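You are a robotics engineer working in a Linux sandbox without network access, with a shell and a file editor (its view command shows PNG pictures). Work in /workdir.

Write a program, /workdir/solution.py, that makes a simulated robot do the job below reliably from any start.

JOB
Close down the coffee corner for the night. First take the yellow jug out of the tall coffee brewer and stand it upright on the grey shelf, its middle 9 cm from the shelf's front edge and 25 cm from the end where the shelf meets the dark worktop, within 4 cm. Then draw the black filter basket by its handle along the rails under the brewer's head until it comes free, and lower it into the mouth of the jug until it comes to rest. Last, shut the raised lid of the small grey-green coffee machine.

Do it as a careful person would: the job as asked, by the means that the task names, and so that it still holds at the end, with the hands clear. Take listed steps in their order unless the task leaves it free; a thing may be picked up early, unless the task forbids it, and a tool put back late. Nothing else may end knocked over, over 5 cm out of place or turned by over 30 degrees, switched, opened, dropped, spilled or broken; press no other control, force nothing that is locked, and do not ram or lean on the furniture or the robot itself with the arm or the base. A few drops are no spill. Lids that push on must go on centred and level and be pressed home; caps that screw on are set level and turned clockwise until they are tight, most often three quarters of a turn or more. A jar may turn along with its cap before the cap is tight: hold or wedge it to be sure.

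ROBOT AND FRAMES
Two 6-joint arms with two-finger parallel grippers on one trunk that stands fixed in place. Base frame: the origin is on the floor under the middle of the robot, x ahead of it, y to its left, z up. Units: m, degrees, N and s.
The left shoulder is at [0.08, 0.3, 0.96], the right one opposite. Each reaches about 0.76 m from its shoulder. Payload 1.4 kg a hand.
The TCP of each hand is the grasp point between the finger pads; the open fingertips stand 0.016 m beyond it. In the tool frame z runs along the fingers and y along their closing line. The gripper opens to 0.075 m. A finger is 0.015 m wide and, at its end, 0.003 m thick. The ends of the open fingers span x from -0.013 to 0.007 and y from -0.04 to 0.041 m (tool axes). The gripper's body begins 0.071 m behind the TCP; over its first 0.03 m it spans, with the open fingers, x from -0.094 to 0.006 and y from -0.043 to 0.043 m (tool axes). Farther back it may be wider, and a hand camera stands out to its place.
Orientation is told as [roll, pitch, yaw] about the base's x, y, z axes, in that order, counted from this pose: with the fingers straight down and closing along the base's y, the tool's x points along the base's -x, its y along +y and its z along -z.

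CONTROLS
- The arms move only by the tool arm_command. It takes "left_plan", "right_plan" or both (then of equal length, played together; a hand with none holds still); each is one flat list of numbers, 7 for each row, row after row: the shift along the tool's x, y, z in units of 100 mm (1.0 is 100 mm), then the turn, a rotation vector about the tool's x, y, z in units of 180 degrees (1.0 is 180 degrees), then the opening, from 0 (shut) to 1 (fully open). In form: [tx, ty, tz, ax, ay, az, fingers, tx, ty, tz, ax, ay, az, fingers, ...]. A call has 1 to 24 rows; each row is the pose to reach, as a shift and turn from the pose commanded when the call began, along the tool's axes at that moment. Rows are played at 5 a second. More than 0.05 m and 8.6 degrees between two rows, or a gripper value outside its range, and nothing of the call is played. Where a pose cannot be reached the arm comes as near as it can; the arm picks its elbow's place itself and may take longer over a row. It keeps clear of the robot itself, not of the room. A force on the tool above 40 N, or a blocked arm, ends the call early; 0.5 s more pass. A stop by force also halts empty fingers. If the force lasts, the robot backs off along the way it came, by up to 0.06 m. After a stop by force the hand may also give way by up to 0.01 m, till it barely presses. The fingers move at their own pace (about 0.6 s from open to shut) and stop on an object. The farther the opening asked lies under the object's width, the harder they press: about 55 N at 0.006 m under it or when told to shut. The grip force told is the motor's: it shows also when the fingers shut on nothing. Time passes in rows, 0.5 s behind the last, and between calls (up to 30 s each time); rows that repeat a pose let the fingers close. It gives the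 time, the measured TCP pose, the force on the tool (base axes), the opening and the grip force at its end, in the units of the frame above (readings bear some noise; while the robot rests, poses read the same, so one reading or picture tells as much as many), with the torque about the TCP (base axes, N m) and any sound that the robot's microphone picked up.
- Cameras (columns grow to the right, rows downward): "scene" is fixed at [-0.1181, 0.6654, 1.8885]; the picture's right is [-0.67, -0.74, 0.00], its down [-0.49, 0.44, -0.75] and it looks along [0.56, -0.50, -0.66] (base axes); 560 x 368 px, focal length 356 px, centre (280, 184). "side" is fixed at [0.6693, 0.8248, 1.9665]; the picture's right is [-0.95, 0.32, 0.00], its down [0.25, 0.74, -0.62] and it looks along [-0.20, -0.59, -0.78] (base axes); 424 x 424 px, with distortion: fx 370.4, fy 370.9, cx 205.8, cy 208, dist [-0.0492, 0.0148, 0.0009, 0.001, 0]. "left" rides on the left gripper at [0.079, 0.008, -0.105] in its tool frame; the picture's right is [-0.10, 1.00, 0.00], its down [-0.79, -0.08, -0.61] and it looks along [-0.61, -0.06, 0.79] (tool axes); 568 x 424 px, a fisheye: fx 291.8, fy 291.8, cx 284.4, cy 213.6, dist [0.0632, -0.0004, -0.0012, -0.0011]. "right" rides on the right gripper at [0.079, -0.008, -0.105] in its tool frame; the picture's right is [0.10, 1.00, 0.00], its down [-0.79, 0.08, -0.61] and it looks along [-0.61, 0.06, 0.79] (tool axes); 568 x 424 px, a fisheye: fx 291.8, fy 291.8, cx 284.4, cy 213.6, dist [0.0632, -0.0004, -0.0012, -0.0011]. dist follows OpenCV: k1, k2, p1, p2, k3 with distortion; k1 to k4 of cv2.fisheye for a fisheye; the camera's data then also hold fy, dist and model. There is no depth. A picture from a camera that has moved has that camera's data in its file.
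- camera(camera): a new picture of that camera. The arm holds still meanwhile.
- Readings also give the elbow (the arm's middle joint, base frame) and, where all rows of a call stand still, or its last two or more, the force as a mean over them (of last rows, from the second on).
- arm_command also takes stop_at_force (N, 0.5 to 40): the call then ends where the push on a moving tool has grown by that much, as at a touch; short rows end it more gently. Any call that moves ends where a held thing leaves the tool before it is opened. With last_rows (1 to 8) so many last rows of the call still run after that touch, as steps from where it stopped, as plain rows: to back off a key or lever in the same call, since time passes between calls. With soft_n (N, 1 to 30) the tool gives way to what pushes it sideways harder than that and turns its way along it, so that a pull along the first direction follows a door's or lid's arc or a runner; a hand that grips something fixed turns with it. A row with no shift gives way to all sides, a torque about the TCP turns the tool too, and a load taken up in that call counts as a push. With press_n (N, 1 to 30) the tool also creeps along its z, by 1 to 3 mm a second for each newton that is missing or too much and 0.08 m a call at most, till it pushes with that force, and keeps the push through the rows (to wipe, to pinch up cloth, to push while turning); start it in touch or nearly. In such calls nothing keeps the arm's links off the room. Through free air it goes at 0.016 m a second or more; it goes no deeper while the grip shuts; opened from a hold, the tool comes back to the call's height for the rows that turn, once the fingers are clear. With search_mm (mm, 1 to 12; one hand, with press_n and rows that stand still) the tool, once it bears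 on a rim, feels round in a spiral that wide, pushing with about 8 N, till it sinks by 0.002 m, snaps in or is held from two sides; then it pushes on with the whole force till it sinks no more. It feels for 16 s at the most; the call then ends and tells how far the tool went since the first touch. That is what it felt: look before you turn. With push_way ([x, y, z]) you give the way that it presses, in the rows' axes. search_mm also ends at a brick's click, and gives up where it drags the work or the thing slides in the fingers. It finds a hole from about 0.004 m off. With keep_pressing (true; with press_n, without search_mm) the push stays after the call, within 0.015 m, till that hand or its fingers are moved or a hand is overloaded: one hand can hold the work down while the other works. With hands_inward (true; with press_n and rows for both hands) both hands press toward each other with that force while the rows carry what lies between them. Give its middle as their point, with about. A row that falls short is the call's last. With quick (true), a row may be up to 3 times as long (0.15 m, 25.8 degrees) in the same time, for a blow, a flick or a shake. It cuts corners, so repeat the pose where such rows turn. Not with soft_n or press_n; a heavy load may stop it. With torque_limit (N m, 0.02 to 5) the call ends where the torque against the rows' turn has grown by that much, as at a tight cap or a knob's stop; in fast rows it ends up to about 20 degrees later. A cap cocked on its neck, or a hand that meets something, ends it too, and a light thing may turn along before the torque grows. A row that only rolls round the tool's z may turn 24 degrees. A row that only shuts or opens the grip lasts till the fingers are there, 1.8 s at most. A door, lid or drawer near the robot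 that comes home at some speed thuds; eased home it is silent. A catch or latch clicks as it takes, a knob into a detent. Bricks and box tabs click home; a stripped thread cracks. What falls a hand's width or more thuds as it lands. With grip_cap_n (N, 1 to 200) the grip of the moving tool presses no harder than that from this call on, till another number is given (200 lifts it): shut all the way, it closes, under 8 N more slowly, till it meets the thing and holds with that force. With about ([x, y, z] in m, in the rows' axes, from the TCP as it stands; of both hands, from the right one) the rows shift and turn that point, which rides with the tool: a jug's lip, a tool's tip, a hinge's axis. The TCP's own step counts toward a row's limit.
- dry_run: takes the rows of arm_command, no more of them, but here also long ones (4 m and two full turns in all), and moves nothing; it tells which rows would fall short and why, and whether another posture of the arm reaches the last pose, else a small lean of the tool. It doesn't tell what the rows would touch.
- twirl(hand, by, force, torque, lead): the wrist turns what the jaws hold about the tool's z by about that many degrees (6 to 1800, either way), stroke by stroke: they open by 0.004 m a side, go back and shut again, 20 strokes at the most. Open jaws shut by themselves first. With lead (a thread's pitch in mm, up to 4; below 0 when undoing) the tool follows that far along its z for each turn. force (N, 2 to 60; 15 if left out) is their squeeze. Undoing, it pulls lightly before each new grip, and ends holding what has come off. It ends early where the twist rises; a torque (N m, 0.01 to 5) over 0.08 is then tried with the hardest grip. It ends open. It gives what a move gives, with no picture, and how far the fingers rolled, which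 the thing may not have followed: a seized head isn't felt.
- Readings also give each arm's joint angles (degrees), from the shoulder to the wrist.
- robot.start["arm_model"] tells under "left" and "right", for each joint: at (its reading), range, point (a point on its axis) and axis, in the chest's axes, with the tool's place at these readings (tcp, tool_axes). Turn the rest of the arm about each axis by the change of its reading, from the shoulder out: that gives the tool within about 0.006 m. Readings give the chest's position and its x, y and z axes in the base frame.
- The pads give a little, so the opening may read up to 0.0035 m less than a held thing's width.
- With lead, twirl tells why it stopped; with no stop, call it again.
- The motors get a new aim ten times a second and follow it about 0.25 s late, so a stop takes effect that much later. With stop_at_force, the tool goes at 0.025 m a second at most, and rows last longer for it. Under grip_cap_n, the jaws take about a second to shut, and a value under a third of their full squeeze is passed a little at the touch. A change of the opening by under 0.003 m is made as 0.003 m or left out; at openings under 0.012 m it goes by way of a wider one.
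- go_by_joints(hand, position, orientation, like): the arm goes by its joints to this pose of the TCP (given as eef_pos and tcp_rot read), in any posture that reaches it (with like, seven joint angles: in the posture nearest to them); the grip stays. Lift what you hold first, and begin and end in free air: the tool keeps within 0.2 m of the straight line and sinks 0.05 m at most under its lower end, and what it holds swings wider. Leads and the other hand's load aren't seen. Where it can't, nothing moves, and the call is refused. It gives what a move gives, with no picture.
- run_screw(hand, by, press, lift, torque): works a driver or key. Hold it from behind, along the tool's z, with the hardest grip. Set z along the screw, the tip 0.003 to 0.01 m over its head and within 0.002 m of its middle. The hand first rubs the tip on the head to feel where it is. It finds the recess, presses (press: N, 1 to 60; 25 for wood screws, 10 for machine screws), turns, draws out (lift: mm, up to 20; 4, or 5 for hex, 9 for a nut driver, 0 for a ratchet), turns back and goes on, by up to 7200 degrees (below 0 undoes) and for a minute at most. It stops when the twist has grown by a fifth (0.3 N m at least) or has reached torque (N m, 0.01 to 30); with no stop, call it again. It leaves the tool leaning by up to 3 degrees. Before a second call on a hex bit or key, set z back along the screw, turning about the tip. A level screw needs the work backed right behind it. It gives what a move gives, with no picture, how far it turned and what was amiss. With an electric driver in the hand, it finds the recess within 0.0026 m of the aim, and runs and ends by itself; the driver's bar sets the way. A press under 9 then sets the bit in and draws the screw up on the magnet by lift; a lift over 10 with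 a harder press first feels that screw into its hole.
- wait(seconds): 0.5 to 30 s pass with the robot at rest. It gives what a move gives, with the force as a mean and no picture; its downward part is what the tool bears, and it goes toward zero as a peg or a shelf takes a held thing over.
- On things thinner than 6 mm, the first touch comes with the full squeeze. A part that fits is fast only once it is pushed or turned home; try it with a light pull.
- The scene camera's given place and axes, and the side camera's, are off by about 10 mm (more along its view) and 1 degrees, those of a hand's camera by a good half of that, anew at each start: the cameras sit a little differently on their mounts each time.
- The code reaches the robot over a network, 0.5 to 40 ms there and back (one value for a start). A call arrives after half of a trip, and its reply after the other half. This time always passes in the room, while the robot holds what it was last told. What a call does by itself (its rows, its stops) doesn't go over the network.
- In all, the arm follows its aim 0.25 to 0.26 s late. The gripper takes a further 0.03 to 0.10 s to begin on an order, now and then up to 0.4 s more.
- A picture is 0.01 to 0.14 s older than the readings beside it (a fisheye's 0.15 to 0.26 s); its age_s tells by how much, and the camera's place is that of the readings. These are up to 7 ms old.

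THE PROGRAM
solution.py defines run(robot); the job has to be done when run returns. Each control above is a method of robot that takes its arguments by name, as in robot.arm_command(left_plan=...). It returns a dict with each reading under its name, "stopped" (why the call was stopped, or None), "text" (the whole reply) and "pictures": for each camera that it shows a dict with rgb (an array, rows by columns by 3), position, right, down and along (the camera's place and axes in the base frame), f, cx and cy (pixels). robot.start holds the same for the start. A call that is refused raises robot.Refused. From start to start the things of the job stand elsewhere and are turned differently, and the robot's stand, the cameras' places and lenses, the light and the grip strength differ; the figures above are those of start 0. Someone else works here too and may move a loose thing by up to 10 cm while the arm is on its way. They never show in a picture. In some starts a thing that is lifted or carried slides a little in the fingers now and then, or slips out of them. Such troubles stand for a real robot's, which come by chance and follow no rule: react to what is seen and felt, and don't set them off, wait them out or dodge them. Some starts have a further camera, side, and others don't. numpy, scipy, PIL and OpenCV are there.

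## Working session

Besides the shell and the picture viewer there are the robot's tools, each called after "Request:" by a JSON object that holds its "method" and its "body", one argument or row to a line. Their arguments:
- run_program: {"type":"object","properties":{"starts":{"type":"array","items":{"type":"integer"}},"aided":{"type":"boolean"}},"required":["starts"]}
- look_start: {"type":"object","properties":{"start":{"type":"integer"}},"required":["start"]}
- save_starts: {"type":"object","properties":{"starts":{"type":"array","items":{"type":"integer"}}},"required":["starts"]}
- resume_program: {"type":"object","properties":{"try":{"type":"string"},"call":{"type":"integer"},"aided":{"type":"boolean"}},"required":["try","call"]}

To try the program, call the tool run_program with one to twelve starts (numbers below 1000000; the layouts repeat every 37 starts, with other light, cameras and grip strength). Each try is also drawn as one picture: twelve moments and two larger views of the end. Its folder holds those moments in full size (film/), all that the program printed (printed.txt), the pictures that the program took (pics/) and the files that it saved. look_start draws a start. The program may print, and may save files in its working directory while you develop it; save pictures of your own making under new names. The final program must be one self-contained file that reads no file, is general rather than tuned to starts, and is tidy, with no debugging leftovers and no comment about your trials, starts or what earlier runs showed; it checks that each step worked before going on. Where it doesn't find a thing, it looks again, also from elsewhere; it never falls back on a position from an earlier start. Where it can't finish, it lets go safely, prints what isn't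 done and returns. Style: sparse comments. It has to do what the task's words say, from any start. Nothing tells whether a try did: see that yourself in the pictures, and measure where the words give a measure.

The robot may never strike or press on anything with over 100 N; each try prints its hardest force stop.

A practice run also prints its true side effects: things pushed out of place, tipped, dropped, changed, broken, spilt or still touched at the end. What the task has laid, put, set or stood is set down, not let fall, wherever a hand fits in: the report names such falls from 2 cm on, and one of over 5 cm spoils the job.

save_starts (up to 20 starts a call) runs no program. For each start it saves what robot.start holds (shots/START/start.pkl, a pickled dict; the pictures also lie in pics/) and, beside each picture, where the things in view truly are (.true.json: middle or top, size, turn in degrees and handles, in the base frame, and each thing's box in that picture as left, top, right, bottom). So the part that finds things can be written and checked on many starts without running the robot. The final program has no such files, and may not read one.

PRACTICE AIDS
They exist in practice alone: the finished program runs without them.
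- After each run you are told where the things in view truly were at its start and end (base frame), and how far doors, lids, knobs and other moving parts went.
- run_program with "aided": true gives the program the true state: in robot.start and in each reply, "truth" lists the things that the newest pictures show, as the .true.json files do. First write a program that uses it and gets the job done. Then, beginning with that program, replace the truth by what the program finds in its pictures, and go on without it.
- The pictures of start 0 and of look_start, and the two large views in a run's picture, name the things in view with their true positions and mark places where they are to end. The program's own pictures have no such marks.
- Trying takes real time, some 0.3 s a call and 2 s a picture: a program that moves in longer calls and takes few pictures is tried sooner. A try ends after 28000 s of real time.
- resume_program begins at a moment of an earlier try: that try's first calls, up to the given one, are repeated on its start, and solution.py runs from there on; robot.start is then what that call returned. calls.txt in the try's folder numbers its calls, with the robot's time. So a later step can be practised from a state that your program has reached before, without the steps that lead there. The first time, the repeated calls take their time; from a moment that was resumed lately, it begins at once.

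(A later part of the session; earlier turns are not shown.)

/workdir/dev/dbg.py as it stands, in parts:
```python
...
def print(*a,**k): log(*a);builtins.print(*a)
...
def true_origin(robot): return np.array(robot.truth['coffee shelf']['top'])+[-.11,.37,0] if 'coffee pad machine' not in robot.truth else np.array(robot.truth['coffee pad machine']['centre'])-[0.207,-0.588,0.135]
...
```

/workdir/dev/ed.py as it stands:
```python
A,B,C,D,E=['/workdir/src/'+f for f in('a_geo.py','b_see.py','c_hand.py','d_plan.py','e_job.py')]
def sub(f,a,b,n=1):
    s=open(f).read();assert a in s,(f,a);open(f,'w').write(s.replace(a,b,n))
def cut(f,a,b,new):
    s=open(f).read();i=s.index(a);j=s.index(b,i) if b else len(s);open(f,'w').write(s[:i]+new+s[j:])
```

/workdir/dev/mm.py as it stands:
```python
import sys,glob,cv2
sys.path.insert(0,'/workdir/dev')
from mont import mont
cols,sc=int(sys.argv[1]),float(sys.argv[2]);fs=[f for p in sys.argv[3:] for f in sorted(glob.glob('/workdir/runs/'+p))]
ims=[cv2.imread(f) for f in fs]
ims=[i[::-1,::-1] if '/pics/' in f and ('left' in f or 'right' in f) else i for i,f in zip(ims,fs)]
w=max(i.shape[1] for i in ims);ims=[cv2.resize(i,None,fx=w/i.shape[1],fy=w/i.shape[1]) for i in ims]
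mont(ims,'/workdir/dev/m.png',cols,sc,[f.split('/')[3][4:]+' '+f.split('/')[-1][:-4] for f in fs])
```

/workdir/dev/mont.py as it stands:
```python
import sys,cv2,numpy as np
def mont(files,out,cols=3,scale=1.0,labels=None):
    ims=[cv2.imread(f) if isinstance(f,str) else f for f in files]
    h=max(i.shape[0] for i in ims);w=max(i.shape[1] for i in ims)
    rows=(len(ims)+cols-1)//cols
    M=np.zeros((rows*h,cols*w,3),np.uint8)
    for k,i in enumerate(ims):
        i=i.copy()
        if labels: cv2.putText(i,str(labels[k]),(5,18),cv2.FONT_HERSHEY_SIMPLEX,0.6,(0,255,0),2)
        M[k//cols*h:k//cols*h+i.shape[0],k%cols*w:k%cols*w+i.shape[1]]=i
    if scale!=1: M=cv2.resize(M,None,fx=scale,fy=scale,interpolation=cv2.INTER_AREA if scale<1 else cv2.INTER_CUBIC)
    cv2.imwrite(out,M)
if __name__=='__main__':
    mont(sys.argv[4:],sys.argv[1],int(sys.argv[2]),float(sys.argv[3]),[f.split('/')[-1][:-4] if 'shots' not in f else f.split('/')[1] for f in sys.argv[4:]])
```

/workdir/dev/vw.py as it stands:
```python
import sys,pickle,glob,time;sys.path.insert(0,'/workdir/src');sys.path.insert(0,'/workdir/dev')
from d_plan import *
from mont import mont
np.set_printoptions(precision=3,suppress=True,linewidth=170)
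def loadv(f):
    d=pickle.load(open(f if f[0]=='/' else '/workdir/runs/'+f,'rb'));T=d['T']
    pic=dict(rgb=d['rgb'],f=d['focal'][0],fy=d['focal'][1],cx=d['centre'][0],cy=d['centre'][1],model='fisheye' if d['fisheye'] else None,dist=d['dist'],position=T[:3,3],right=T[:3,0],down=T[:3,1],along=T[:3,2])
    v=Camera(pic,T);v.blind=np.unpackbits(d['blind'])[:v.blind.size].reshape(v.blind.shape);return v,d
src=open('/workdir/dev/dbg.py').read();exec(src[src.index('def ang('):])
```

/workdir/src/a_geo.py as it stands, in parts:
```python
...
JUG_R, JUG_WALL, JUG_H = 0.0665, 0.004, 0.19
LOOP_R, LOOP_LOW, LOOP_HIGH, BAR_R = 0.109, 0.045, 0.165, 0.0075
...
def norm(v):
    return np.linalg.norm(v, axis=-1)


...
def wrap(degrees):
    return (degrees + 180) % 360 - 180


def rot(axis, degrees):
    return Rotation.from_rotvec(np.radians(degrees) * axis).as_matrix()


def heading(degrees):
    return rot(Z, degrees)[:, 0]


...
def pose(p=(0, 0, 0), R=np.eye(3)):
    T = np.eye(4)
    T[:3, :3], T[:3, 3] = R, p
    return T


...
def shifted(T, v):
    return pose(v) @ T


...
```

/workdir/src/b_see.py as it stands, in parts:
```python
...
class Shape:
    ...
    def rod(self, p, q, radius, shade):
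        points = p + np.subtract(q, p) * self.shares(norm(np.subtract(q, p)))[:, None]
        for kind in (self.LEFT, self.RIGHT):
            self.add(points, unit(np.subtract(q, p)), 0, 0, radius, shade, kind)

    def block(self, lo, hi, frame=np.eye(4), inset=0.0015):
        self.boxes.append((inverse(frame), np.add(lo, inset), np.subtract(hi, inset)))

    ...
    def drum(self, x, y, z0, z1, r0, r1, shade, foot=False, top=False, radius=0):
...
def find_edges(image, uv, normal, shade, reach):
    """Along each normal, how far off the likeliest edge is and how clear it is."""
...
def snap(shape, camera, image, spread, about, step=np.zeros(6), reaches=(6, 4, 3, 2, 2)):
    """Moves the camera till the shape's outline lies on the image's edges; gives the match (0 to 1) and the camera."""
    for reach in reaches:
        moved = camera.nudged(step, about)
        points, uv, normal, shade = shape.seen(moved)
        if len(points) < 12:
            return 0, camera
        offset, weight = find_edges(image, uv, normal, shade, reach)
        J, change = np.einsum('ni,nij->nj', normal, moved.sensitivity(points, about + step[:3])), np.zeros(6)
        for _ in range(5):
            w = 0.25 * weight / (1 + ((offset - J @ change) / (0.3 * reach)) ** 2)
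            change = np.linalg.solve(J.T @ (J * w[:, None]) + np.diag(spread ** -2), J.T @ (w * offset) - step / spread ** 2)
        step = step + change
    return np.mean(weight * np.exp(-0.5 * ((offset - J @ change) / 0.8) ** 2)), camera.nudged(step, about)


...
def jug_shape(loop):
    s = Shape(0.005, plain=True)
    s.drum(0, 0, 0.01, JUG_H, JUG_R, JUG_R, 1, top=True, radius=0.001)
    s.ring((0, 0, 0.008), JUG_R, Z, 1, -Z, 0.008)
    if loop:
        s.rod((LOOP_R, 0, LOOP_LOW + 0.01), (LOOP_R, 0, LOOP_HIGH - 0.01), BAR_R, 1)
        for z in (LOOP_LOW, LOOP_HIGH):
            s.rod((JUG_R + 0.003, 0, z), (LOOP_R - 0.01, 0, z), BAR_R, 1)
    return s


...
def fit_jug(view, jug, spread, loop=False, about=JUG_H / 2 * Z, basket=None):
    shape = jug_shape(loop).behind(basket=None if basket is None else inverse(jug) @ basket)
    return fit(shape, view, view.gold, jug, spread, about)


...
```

View /workdir/dev/m.png

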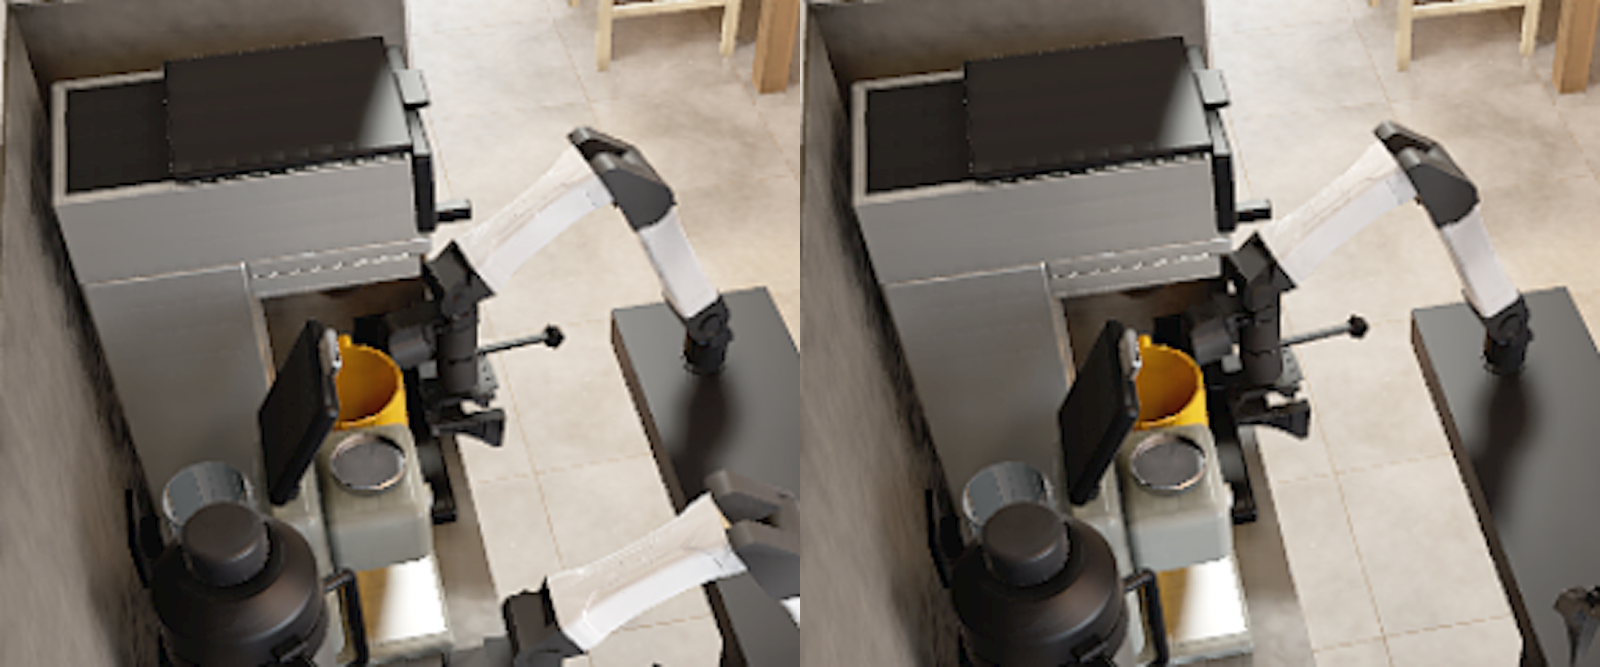

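```bash
cd /workdir/runs && awk '/^(1[5-9]|2[0-9]|3[0-9]) |STOP|!!/' 018_start65/log.txt | cut -c1-190; grep "fit jug" 018_start65/log.txt | sed -n '20,40p' | cut -c1-170;  grep "fit jug\|align" 018_start73/log.txt | tail -22 | cut -c1-170
```

```text
15 align left 0.66 shift [ 5.1 18.7 -1. ] turn [-1.   1.2  0.4]
15   fit jug 0.82 [ 0.097 -0.771  0.028] yaw 0.0 tilt 0.0 toward 92 | was [ 0.094 -0.765  0.028] | truth [ 0.1   -0.775  0.028] yaw -3.0 tilt 0
16 err [-1.8  3.7  1.2] 0.4 left p [-0.066 -0.647  0.241] az,dip [-40.3  35.2] lag [-1.8  3.7  1.2] F [-3.2, 4.5, -3.6] open 0.0749 0.1
17 align left 0.6 shift [ 6.6 19.2 -2.9] turn [-0.9  1.3 -0.2]
17   fit jug 0.78 [ 0.099 -0.774  0.028] yaw 0.0 tilt 0.0 toward 22 | was [ 0.1   -0.777  0.028] | truth [ 0.1   -0.775  0.028] yaw -3.0 tilt 0
18 err [ 0.2  0.2 -0.4] 0.4 left p [-0.163 -0.16   0.25 ] az,dip [29.4 49.9] lag [ 0.2  0.2 -0.4] F [0.0, -1.9, -3.0] open 0.0749 0.1
19 err [-1.6 -0.9 -1.7] 0.5 right p [-0.065 -0.96   0.21 ] az,dip [39.6 28.1] lag [-1.6 -0.9 -1.7] F [-2.0, 2.2, -3.0] open 0.0749 0.1
20 align right 0.56 shift [ 9.1 16.8 -0.9] turn [ 5.4  2.1 -1.7]
20   fit jug 0.49 [ 0.106 -0.766  0.028] yaw 0.0 tilt 0.1 toward -23 | was [ 0.118 -0.753  0.028] | truth [ 0.1   -0.775  0.028] yaw -3.0 tilt 0
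21 err [-1.6 -1.3 -0.2] 0.3 right p [-0.    -0.77   0.253] az,dip [-41.3  20.2] lag [-1.6 -1.3 -0.2] F [-1.8, -4.0, -3.5] open 0.036 0.0
22 align right 0.61 shift [14.  12.5 -7.3] turn [1.9 0.7 0.5]
22   fit jug 0.77 [ 0.098 -0.776  0.029] yaw -1.6 tilt 0.1 toward -7 | was [ 0.1   -0.773  0.028] | truth [ 0.1   -0.775  0.028] yaw -3.0 tilt 0
23 err [-1.1 -2.5  1.4] 0.4 right p [-0.001 -0.774  0.254] az,dip [-41.9  19.7] lag [-1.1 -2.5  1.4] F [-1.2, -3.0, -3.9] open 0.036 0.1
24 trim right p [ 0.    -0.772  0.254] az,dip [-41.5  19.9] lag [-0.9 -2.7  2.6] F [-0.5, -1.4, -1.0] open 0.036 0.1
25 err [ 0.9  1.  -1.5] 0.4 right p [ 0.043 -0.808  0.228] az,dip [-41.8  19.7] lag [ 0.9  1.  -1.5] F [2.5, 3.7, 2.5] open 0.036 0.0
26 err [-1.  -0.3  4.8] 0.8 right p [ 0.062 -0.828  0.217] az,dip [-41.6  19.5] lag [-1.  -0.3  4.8] F [1.0, 1.3, 2.2] open 0.036 0.0
27 trim right p [ 0.062 -0.828  0.212] az,dip [-41.4  20.1] lag [-2.  -0.3  4.4] F [-0.8, 0.3, 0.8] open 0.036 0.0
28 grip 0.000 right p [ 0.064 -0.827  0.213] az,dip [-41.1  20. ] lag [-0.7  0.3  5.3] F [-0.8, -0.4, 3.2] open 0.0063 53.4
29   fit jug 0.94 [ 0.095 -0.779  0.028] yaw -1.8 tilt 1.2 toward 29 | was [ 0.098 -0.776  0.028] | truth [ 0.099 -0.773  0.028] yaw 0.0 tilt 0
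30 err [-0.8  0.1 -3.5] 0.8 right p [ 0.063 -0.826  0.215] az,dip [-41.  20.] lag [ -0.4   2.2 -20. ] F [2.2, 0.7, -1.6] open 0.0059 53.9
31   fit jug 0.95 [ 0.094 -0.779  0.03 ] yaw -2.0 tilt 1.6 toward 31 | was [ 0.096 -0.777  0.031] | truth [ 0.098 -0.774  0.029] yaw -1.0 tilt 1
32 err [-3.1 -0.5 -3.6] 1.6 right p [ 0.007 -0.851  0.215] az,dip [-40.6  20.2] lag [ -3.1   1.3 -18.4] F [1.5, 3.2, 0.2] open 0.0056 53.9
33   fit jug 0.94 [ 0.038 -0.805  0.03 ] yaw -1.8 tilt 1.7 toward 41 | was [ 0.037 -0.803  0.03 ] | truth [ 0.042 -0.798  0.029] yaw -1.0 tilt 1
34 err [-3.9 -1.9 -3.7] 1.5 right p [ 0.036 -0.862  0.215] az,dip [-10.6  21.1] lag [ -4.7  -3.  -22.1] F [1.9, 1.1, 0.8] open 0.0056 53.9
35   fit jug 0.92 [ 0.037 -0.804  0.03 ] yaw 27.9 tilt 1.7 toward 21 | was [ 0.037 -0.803  0.031] | truth [ 0.037 -0.796  0.029] yaw 29.0 tilt 2
36 err [-2.5 -0.2  9.9] 1.6 right p [ 0.09  -0.857  0.23 ] az,dip [16.3 18.3] lag [-2.1 -2.7 -8.1] F [-3.5, 0.4, -2.9] open 0.003 53.8
37 grip 0.036 right p [ 0.091 -0.856  0.232] az,dip [16.9 17.8] lag [-1.4 -1.4 -6. ] F [-1.4, -0.3, -2.3] open 0.036 0.0
38 err [ 3.3 -0.3  2.2] 0.6 right p [ 0.012 -0.881  0.271] az,dip [16.5 17.3] lag [ 3.3 -0.3  2.2] F [2.7, 0.5, 2.4] open 0.036 0.0
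  !! move_jug the jug has slipped out
  !! move_jug the jug has slipped out
39 err [-0.1  0.7  0.7] 0.6 right p [-0.068 -0.873  0.269] az,dip [20.2 41.6] lag [-0.1  0.7  0.7] F [-0.9, 0.0, -3.5] open 0.0749 0.1
  !! move_jug the jug is not where it was
  !! move_jug the jug is not where it was
  !! move_jug the jug is not where it was
  !! move_jug the jug is not where it was
  !! move_jug the jug is not where it was
  !! move_jug the jug is not where it was
72   fit jug 0.64 [ 0.056 -0.802  0.029] yaw -0.0 tilt 0.0 toward 64 | was [ 0.07  -0.807  0.028] | truth [ 0.058 -0.802  0.028] yaw 106.0 tilt 0
75   fit jug 0.39 [ 0.062 -0.794  0.028] yaw 112.5 tilt 0.0 toward -107 | was [ 0.057 -0.802  0.028] | truth [ 0.058 -0.802  0.028] yaw 106.0 tilt 0
78   fit jug 0.72 [ 0.058 -0.802  0.028] yaw -0.0 tilt 0.0 toward 11 | was [ 0.064 -0.801  0.028] | truth [ 0.058 -0.802  0.028] yaw 106.0 tilt 0
80   fit jug 0.61 [ 0.056 -0.802  0.028] yaw -0.0 tilt 0.1 toward 60 | was [ 0.07  -0.807  0.028] | truth [ 0.058 -0.802  0.028] yaw 106.0 tilt 0
83   fit jug 0.31 [ 0.062 -0.794  0.028] yaw 112.6 tilt 0.0 toward -123 | was [ 0.057 -0.802  0.028] | truth [ 0.058 -0.802  0.028] yaw 106.0 tilt 0
86   fit jug 0.71 [ 0.058 -0.802  0.028] yaw -0.0 tilt 0.0 toward 53 | was [ 0.07  -0.795  0.028] | truth [ 0.058 -0.802  0.028] yaw 106.0 tilt 0
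88   fit jug 0.64 [ 0.056 -0.802  0.029] yaw -0.0 tilt 0.1 toward 63 | was [ 0.07  -0.807  0.028] | truth [ 0.058 -0.802  0.028] yaw 106.0 tilt 0
91   fit jug 0.37 [ 0.059 -0.8    0.028] yaw 108.0 tilt 0.0 toward -99 | was [ 0.057 -0.802  0.028] | truth [ 0.058 -0.802  0.028] yaw 106.0 tilt 0
94   fit jug 0.72 [ 0.058 -0.802  0.029] yaw 0.0 tilt 0.0 toward -28 | was [ 0.07  -0.795  0.028] | truth [ 0.058 -0.802  0.028] yaw 106.0 tilt 0
96   fit jug 0.65 [ 0.056 -0.802  0.028] yaw -0.0 tilt 0.1 toward 63 | was [ 0.07  -0.807  0.028] | truth [ 0.058 -0.802  0.028] yaw 106.0 tilt 0
99   fit jug 0.4 [ 0.06  -0.799  0.028] yaw 108.1 tilt 0.0 toward -129 | was [ 0.057 -0.802  0.028] | truth [ 0.058 -0.802  0.028] yaw 106.0 tilt 0
105   fit jug 0.37 [ 0.067 -0.803  0.032] yaw 109.1 tilt 1.6 toward 172 | was [ 0.06  -0.799  0.028] | truth [ 0.058 -0.802  0.028] yaw 106.0 tilt 0
108   fit jug 0.33 [ 0.066 -0.801  0.038] yaw 109.1 tilt 1.7 toward -144 | was [ 0.056 -0.796  0.034] | truth [ 0.057 -0.801  0.032] yaw 106.0 tilt 2
110   fit jug 0.25 [-0.039 -0.743  0.036] yaw 106.4 tilt 4.2 toward -82 | was [-0.047 -0.745  0.035] | truth [-0.045 -0.755  0.035] yaw 103.0 tilt 4
113   fit jug 0.21 [ 0.05  -0.289  0.02 ] yaw 107.6 tilt 7.0 toward -12 | was [ 0.055 -0.304  0.028] | truth [ 0.055 -0.302  0.026] yaw 105.0 tilt 7
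115   fit jug 0.37 [ 0.093 -0.259  0.002] yaw 112.7 tilt 2.0 toward -11 | was [ 0.09  -0.263  0.009] | truth [ 0.088 -0.259  0.007] yaw 111.0 tilt 6
121   fit jug 0.79 [ 0.083 -0.26  -0.   ] yaw 0.0 tilt 0.0 toward -65 | was [ 0.082 -0.264  0.   ] | truth [ 0.083 -0.258  0.   ] yaw 110.0 tilt 0
123   fit jug 0.72 [ 0.084 -0.26  -0.001] yaw -0.0 tilt 0.1 toward 7 | was [ 0.076 -0.258  0.   ] | truth [ 0.083 -0.258  0.   ] yaw 110.0 tilt 0
139   fit jug 0.73 [ 0.083 -0.26  -0.001] yaw -0.0 tilt 0.0 toward 36 | was [ 0.082 -0.262  0.   ] | truth [ 0.083 -0.258  0.   ] yaw 110.0 tilt 0
145   fit jug 0.59 [ 0.083 -0.259  0.002] yaw 111.0 tilt 0.2 toward 4 | was [ 0.084 -0.26   0.   ] | truth [ 0.083 -0.258  0.   ] yaw 110.0 tilt 0
153   fit jug 0.88 [ 0.082 -0.262  0.   ] yaw 0.0 tilt 0.0 toward -46 | was [ 0.094 -0.258  0.   ] | truth [ 0.081 -0.261  0.   ] yaw 108.0 tilt 0
30   fit jug 0.8 [-0.022 -0.794  0.048] yaw 171.8 tilt 3.2 toward -13 | was [-0.022 -0.794  0.045] | truth [-0.017 -0.793  0.045] yaw 172.0 tilt 2
33   fit jug 0.84 [ 0.058 -0.312  0.019] yaw -174.7 tilt 3.1 toward 60 | was [ 0.058 -0.312  0.021] | truth [ 0.06  -0.307  0.009] yaw -175.0 tilt 4
35   fit jug 0.82 [ 0.096 -0.257  0.016] yaw -174.7 tilt 2.7 toward 63 | was [ 0.096 -0.257  0.014] | truth [ 0.094 -0.251  0.004] yaw -175.0 tilt 3
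43 align left 0.67 shift [-36.1  -1.5  -4.8] turn [-3.4  0.5 -0.2]
43   fit jug 0.82 [ 0.099 -0.246 -0.001] yaw -0.0 tilt 0.0 toward 38 | was [ 0.082 -0.252  0.   ] | truth [ 0.099 -0.246  0.   ] yaw -175.0 tilt 0
45 align left 0.64 shift [-35.6   0.7  -0.7] turn [-4.3 -0.7  0. ]
45   fit jug 0.67 [ 0.084 -0.244  0.001] yaw -0.0 tilt 0.1 toward -129 | was [ 0.082 -0.24   0.   ] | truth [ 0.099 -0.246  0.   ] yaw -175.0 tilt 0
48 align right 0.7 shift [-38.7   3.6   2.8] turn [ 2.   0.8 -3.1]
48   fit jug 0.88 [ 0.099 -0.245 -0.   ] yaw 0.0 tilt 0.0 toward 173 | was [ 0.106 -0.234  0.   ] | truth [ 0.099 -0.246  0.   ] yaw -175.0 tilt 0
50 align right 0.73 shift [-41.5   3.4   5.6] turn [ 3.9 -1.   0.9]
66 align left 0.62 shift [-33.7  -2.   -3.5] turn [-4.1 -1.6  0.2]
66   fit jug 0.72 [ 0.098 -0.246 -0.001] yaw 0.0 tilt 0.0 toward -40 | was [ 0.096 -0.247  0.   ] | truth [ 0.099 -0.246  0.   ] yaw -175.0 tilt 0
68 align right 0.74 shift [-42.6   5.3  -3.5] turn [2.5 1.5 0.6]
72   fit jug 0.58 [ 0.101 -0.242  0.002] yaw -178.5 tilt 0.2 toward -20 | was [ 0.092 -0.245  0.   ] | truth [ 0.099 -0.246  0.   ] yaw -175.0 tilt 0
82 align left 0.68 shift [-36.1  -1.2  -5.3] turn [-3.5  0.4  0.1]
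82   fit jug 0.88 [ 0.099 -0.247 -0.   ] yaw 0.0 tilt 0.0 toward -51 | was [ 0.112 -0.234  0.   ] | truth [ 0.099 -0.246  0.   ] yaw -176.0 tilt 0
84 align left 0.66 shift [-35.9   0.5  -0.9] turn [-4.3 -0.8  0.1]
84   fit jug 0.65 [ 0.087 -0.244 -0.   ] yaw -0.0 tilt 0.0 toward -94 | was [ 0.094 -0.246  0.   ] | truth [ 0.099 -0.246  0.   ] yaw -176.0 tilt 0
87 align right 0.71 shift [-38.7   3.4   2.2] turn [ 2.1  0.7 -3. ]
87   fit jug 0.84 [ 0.099 -0.247 -0.   ] yaw 0.0 tilt 0.1 toward 146 | was [ 0.094 -0.246  0.   ] | truth [ 0.099 -0.246  0.   ] yaw -176.0 tilt 0
89 align right 0.69 shift [-42.4   3.2   3.7] turn [3.2 0.1 2. ]
96 align right 0.53 shift [-41.7   1.5   3.5] turn [ 3.8 -0.3  0.8]
```

```bash
cd /workdir && python dev/mm.py 3 0.5 '018_start65/v075_jug.jpg' '018_start65/v105_jug.jpg' '018_start65/v113_jug.jpg' '018_start65/v035_jug.jpg' '018_start73/v045_jug.jpg' '018_start73/v035_jug.jpg'
```

```text
(no output)
```

View /workdir/dev/m.png

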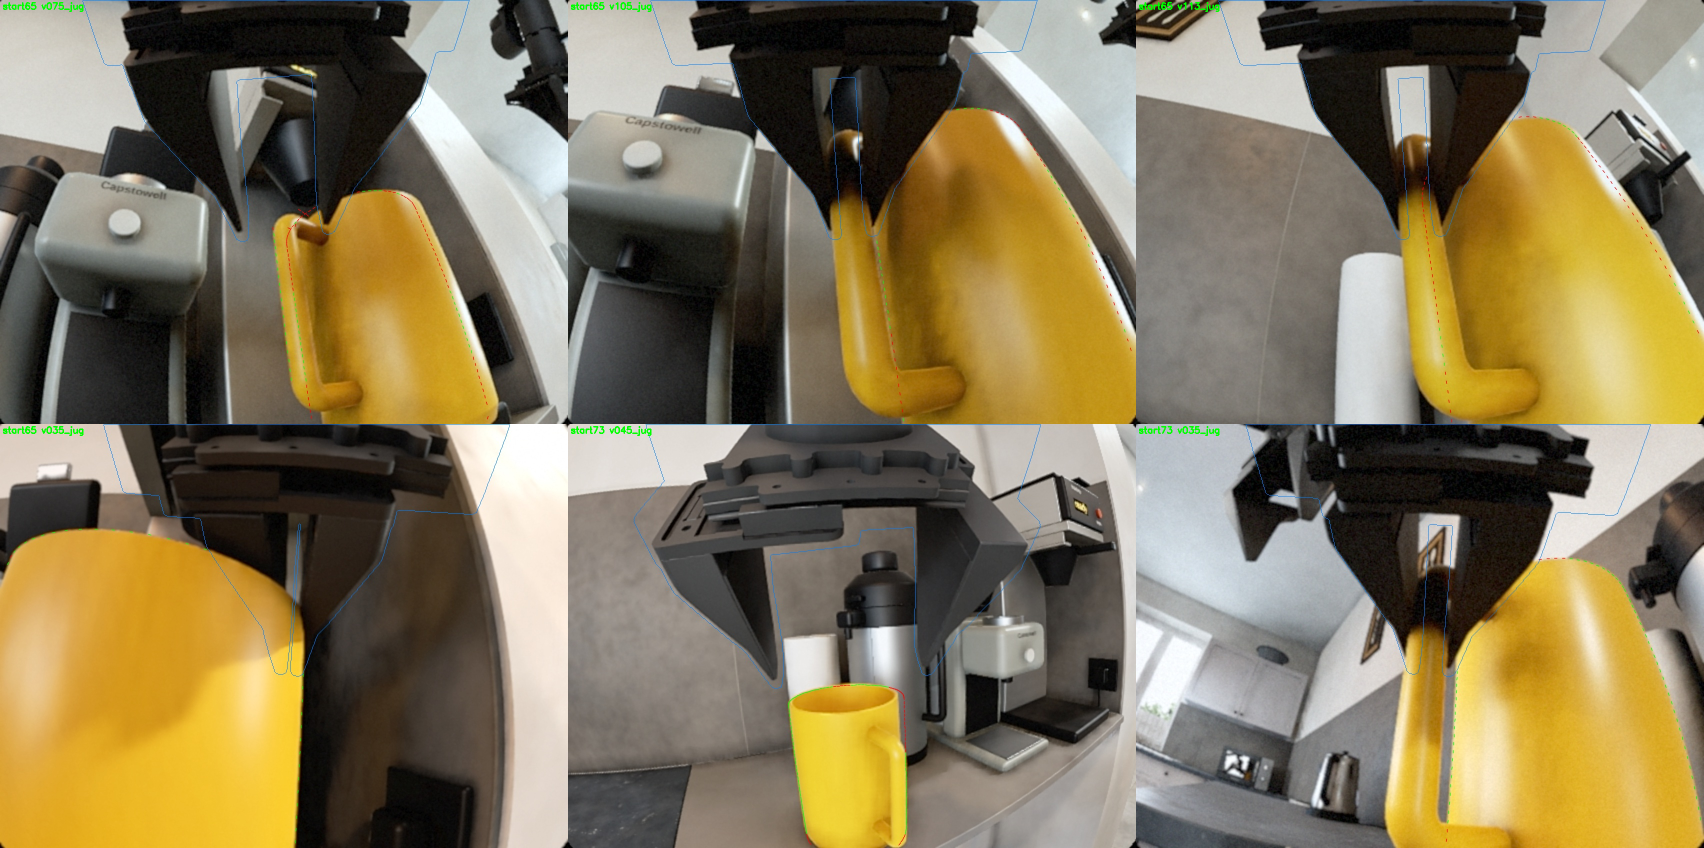

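```bash
cd /workdir/dev && cp ../src/b_see.py b_see_old.py && python - <<'E'
from ed import *
sub(B,"""        offset, weight = find_edges(image, uv, normal, shade, reach)
""","""        offset, weight = find_edges(image, uv, normal, shade, reach)
        if image is not camera.grey:  # a gleam may bleach the colour out of an edge
            place, clear = find_edges(camera.grey, uv, normal, 0 * shade, reach)
            offset, weight = np.where(weight < 0.7 * clear, (place, 0.7 * clear), (offset, weight))
""")
sub(B,"""        s.rod((LOOP_R, 0, LOOP_LOW + 0.01), (LOOP_R, 0, LOOP_HIGH - 0.01), BAR_R, 1)
        for z in (LOOP_LOW, LOOP_HIGH):
            s.rod((JUG_R + 0.003, 0, z), (LOOP_R - 0.01, 0, z), BAR_R, 1)
""","""        s.drum(LOOP_R, 0, LOOP_LOW + 0.004, LOOP_HIGH - 0.004, BAR_R, BAR_R, 1)
        for z in (LOOP_LOW, LOOP_HIGH):
            s.rod((JUG_R + 0.003, 0, z), (LOOP_R - 0.01, 0, z), BAR_R, 1)
            s.block((JUG_R, -0.005, z - 0.005), (LOOP_R, 0.005, z + 0.005), inset=0)
""")
E
cat > jv.py <<'E'
from vw import *
import b_see_old as old, b_see as new
rows=[]
for f in sorted(glob.glob('/workdir/runs/01[78]_start*/v*_jug.pkl'))[::int(sys.argv[1])]:
    v,d=loadv(f);t=d['truth'].get('yellow coffee jug');o=true_origin(type('R',(),dict(truth=d['truth'])))
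    c=np.array(t['centre'])-o-(.026*heading(t['yaw'])+.095*Z);sp=d['spread']
    b=d['truth']['mesh filter basket'];bc=np.array(b['centre'])-o+.042*heading(b['yaw']+90)+.028*Z;basket=pose(bc,rot(Z,b['yaw']+90)) if bc[2]<.26 else None
    kind='held' if sp[0]==.004 else 'near' if sp[0]==.006 else 'mouth' if sp[2]==.004 else 'far'
    loop=kind=='near' and abs(wrap(t['yaw']))>50
    r=[]
    for m,lp in((old,loop),(new,loop),(new,True)):
        prior=d['prior'].copy()
        if kind=='far' and lp: prior[:3,:3]=rot(Z,t['yaw']+2);sp=list(sp[:5])+[.05]
        q,J=m.fit_jug(v,prior,sp,lp,d['about'],basket);r+=[q,1000*norm((J[:3,3]-c)[:2]),1000*(J[2,3]-c[2])]
    neg=new.fit_jug(v,shifted(d['prior'],.05*heading(hash(f)%360)),sp,loop,d['about'],basket)[0] if kind=='near' else 0
    rows.append((kind,f[14:],*r,neg))
pickle.dump(rows,open('jv.pkl','wb'))
for kind in('far','near','held','mouth'):
    A=np.array([r[2:] for r in rows if r[0]==kind]);print(kind,len(A))
    for k,n in enumerate(('old','new','loop')): print('  ',n,'match',np.percentile(A[:,3*k],[0,5,50]),'xy',np.percentile(A[:,3*k+1],[50,90,100]),'z',np.percentile(A[:,3*k+2],[0,10,50,90,100]))
    if kind=='near': print('  neg',np.sort(A[:,-1])[::-1][:8])
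E
time python jv.py 1
```

```text
far 150
   old match [0.337 0.576 0.739] xy [ 1.527  3.694 85.457] z [-1.602 -0.873  0.146  0.787  1.229]
   new match [0.341 0.596 0.747] xy [ 1.537  3.494 85.427] z [-1.592 -0.937  0.151  0.77   1.217]
   loop match [0.384 0.616 0.772] xy [ 1.515  3.046 83.113] z [-2.059 -1.036  0.007  0.624  1.177]
near 31
   old match [0.314 0.384 0.569] xy [2.049 3.215 9.198] z [-0.66  -0.411  0.324  0.937  1.324]
   new match [0.428 0.501 0.652] xy [0.934 3.215 3.739] z [-0.725 -0.178  0.324  0.935  1.324]
   loop match [0.428 0.501 0.652] xy [0.934 3.215 3.739] z [-0.725 -0.178  0.324  0.935  1.324]
  neg [0.692 0.661 0.645 0.606 0.588 0.546 0.53  0.518]
held 135
   old match [0.21  0.429 0.804] xy [ 3.972  9.152 16.095] z [-8.56  -2.819  1.03   6.39  16.969]
   new match [0.272 0.518 0.808] xy [ 3.998  8.54  15.976] z [-8.952 -2.879  1.015  6.546 15.703]
   loop match [0.37  0.51  0.732] xy [ 4.818  9.771 15.964] z [-9.132 -2.644  0.896  6.228 17.819]
mouth 14
   old match [0.454 0.533 0.697] xy [3.019 4.658 5.429] z [-1.043 -0.236  1.486  1.864  1.938]
   new match [0.576 0.58  0.719] xy [3.032 4.343 4.731] z [-1.043 -0.237  1.391  1.848  1.902]
   loop match [0.444 0.501 0.707] xy [2.893 4.038 7.028] z [-1.043  0.019  1.177  1.867  2.263]
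real	5m0.916s
user	6m3.419s
sys	0m15.489s
```

```bash
cd /workdir/dev && python - <<'E'
import pickle,numpy as np
np.set_printoptions(precision=2,suppress=True,linewidth=150)
R=pickle.load(open('jv.pkl','rb'))
for r in R:
    if (r[0]=='far' and (r[6]>6 or r[9]>6)) or (r[0]=='held' and (r[6]>11 or abs(r[7])>9)) or r[-1]>.45: print(r[0],r[1],np.array(r[2:]))
E
```

```text
far 017_start45/v093_jug.pkl [ 0.34 85.46 -0.02  0.34 85.43 -0.02  0.38 83.11 -0.04  0.  ]
far 017_start55/v063_jug.pkl [ 0.48 17.71  0.87  0.49 17.59  0.96  0.88  2.18 -0.29  0.  ]
near 017_start58/v014_jug.pkl [0.51 3.29 0.72 0.63 3.29 0.71 0.63 3.29 0.71 0.55]
held 017_start58/v030_jug.pkl [0.72 4.4  9.74 0.73 5.83 9.41 0.73 6.21 6.29 0.  ]
held 017_start58/v032_jug.pkl [ 0.72  4.16 12.28  0.72  5.09 12.05  0.7   6.68  8.88  0.  ]
held 017_start64/v030_jug.pkl [ 0.85 12.24  0.06  0.85 12.24  0.06  0.85 12.24  0.06  0.  ]
held 017_start64/v032_jug.pkl [ 0.91 12.78  2.27  0.91 12.78  2.27  0.91 12.78  2.27  0.  ]
near 017_start64/v044_jug.pkl [0.7  2.86 0.89 0.7  2.88 0.89 0.7  2.88 0.89 0.53]
far 017_start64/v130_jug.pkl [ 0.71 36.64  0.01  0.75 36.21 -0.    0.69 18.42 -0.03  0.  ]
near 017_start71/v020_jug.pkl [0.9  1.51 0.43 0.9  1.51 0.43 0.9  1.51 0.43 0.64]
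near 017_start71/v050_jug.pkl [0.82 0.1  0.79 0.83 0.1  0.79 0.79 0.12 0.73 0.69]
near 017_start71/v099_jug.pkl [ 0.47  0.88  0.3   0.65  0.16 -0.1   0.65  0.16 -0.1   0.52]
held 017_start71/v115_jug.pkl [ 0.67 16.09 -8.56  0.71 15.98 -8.94  0.73 15.96 -8.79  0.  ]
near 018_start38/v018_jug.pkl [0.86 0.42 0.75 0.86 0.42 0.75 0.89 0.44 0.76 0.59]
far 018_start39/v015_jug.pkl [0.76 6.99 0.9  0.76 6.91 0.9  0.82 6.66 0.89 0.  ]
near 018_start39/v046_jug.pkl [ 0.51  2.44 -0.56  0.7   0.82  0.02  0.7   0.82  0.02  0.66]
near 018_start52/v041_jug.pkl [ 0.53  2.32 -0.66  0.53  2.27 -0.61  0.53  2.27 -0.61  0.48]
held 018_start52/v054_jug.pkl [0.84 5.37 9.75 0.84 5.37 9.75 0.83 5.33 6.37 0.  ]
held 018_start52/v056_jug.pkl [ 0.7   4.03 11.91  0.7   4.03 11.91  0.63  2.2  17.82  0.  ]
far 018_start65/v020_jug.pkl [ 0.49  9.99  0.44  0.52  9.83  0.48  0.6  10.73  0.19  0.  ]
near 018_start65/v044_jug.pkl [0.78 0.53 0.94 0.79 0.53 0.93 0.79 0.53 0.93 0.49]
held 018_start65/v113_jug.pkl [ 0.21 14.48 -6.34  0.27 14.3  -8.95  0.55  4.1  -4.92  0.  ]
near 018_start66/v018_jug.pkl [0.81 0.81 0.89 0.81 0.81 0.89 0.81 0.81 0.89 0.61]
held 018_start66/v062_jug.pkl [ 0.76  2.8   9.83  0.76  2.8   9.83  0.65  7.71 12.05  0.  ]
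held 018_start67/v028_jug.pkl [ 0.68  7.27 14.27  0.77  7.21 13.66  0.73  8.35 11.66  0.  ]
held 018_start67/v030_jug.pkl [ 0.67  9.94 16.97  0.7   8.04 15.7   0.7  10.78 13.8   0.  ]
far 018_start73/v010_jug.pkl [ 0.34 46.46 -0.06  0.36 46.3  -0.06  0.54  1.77  0.46  0.  ]
held 018_start73/v033_jug.pkl [0.84 5.66 9.54 0.84 5.66 9.54 0.79 5.64 9.37 0.  ]
held 018_start73/v035_jug.pkl [ 0.82  6.84 12.24  0.82  6.84 12.24  0.77  6.97 11.98  0.  ]
far 018_start73/v045_jug.pkl [ 0.67 14.83  0.78  0.68 14.75  0.76  0.74  0.33 -1.07  0.  ]
far 018_start73/v084_jug.pkl [ 0.72 12.   -0.01  0.73 11.99 -0.01  0.91  2.08 -0.08  0.  ]
```

```bash
cd /workdir/dev && python - <<'E'
from vw import *
for run in sorted(glob.glob('/workdir/runs/01[4-8]_*')):
    fs=sorted(glob.glob(run+'/v*_al_*.pkl'))
    if not fs: continue
    seen={}
    for f in fs:
        for n,t in pickle.load(open(f,'rb'))['truth'].items():
            if 'centre' in t: seen.setdefault(n,[]).append(t['centre'])
    print(run[14:],{n:np.ptp(np.array(c),axis=0) for n,c in seen.items() if np.ptp(np.array(c),axis=0).max()>.0015 and n not in('yellow coffee jug','mesh filter basket','coffee pad machine lid')} or '',end='; ')
print(list(seen))
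E
cd ..; python dev/mm.py 3 0.5 '017_start64/v130_jug.jpg' '017_start45/v093_jug.jpg' '018_start73/v010_jug.jpg' '018_start67/v030_jug.jpg' '017_start71/v115_jug.jpg' '018_start52/v056_jug.jpg'
```

```text
014_start0 ; 014_start101 ; 014_start102 ; 014_start16 ; 014_start18 ; 014_start21 ; 014_start3 ; 014_start9 ; 015_start0 ; 015_start16 ; 015_start18 ; 015_start21 ; 015_start3 ; 015_start9 ; 016_start0 ; 016_start10 ; 016_start12 ; 016_start26 {'steel airpot': array([0.001, 0.005, 0.   ]), 'steel airpot lid': array([0.001, 0.004, 0.   ]), 'steel airpot pump button': array([0.001, 0.003, 0.   ])}; 017_start37 ; 017_start45 ; 017_start55 ; 017_start58 ; 017_start64 ; 017_start71 ; 018_start38 ; 018_start39 ; 018_start41 ; 018_start52 ; 018_start57 ; 018_start65 ; 018_start66 ; 018_start67 ; 018_start70 ; 018_start73 ; ['yellow coffee jug', 'mesh filter basket', 'coffee pad machine lid', 'filter coffee brewer plug', 'steel airpot', 'kitchen roll', 'coffee pad machine brew button', 'coffee pad machine', 'filter coffee brewer cord', 'filter coffee brewer tank lid', 'filter coffee brewer brew button', 'pad machine water tank', 'coffee pad machine plug', 'steel airpot lid', 'steel airpot pump button']
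```

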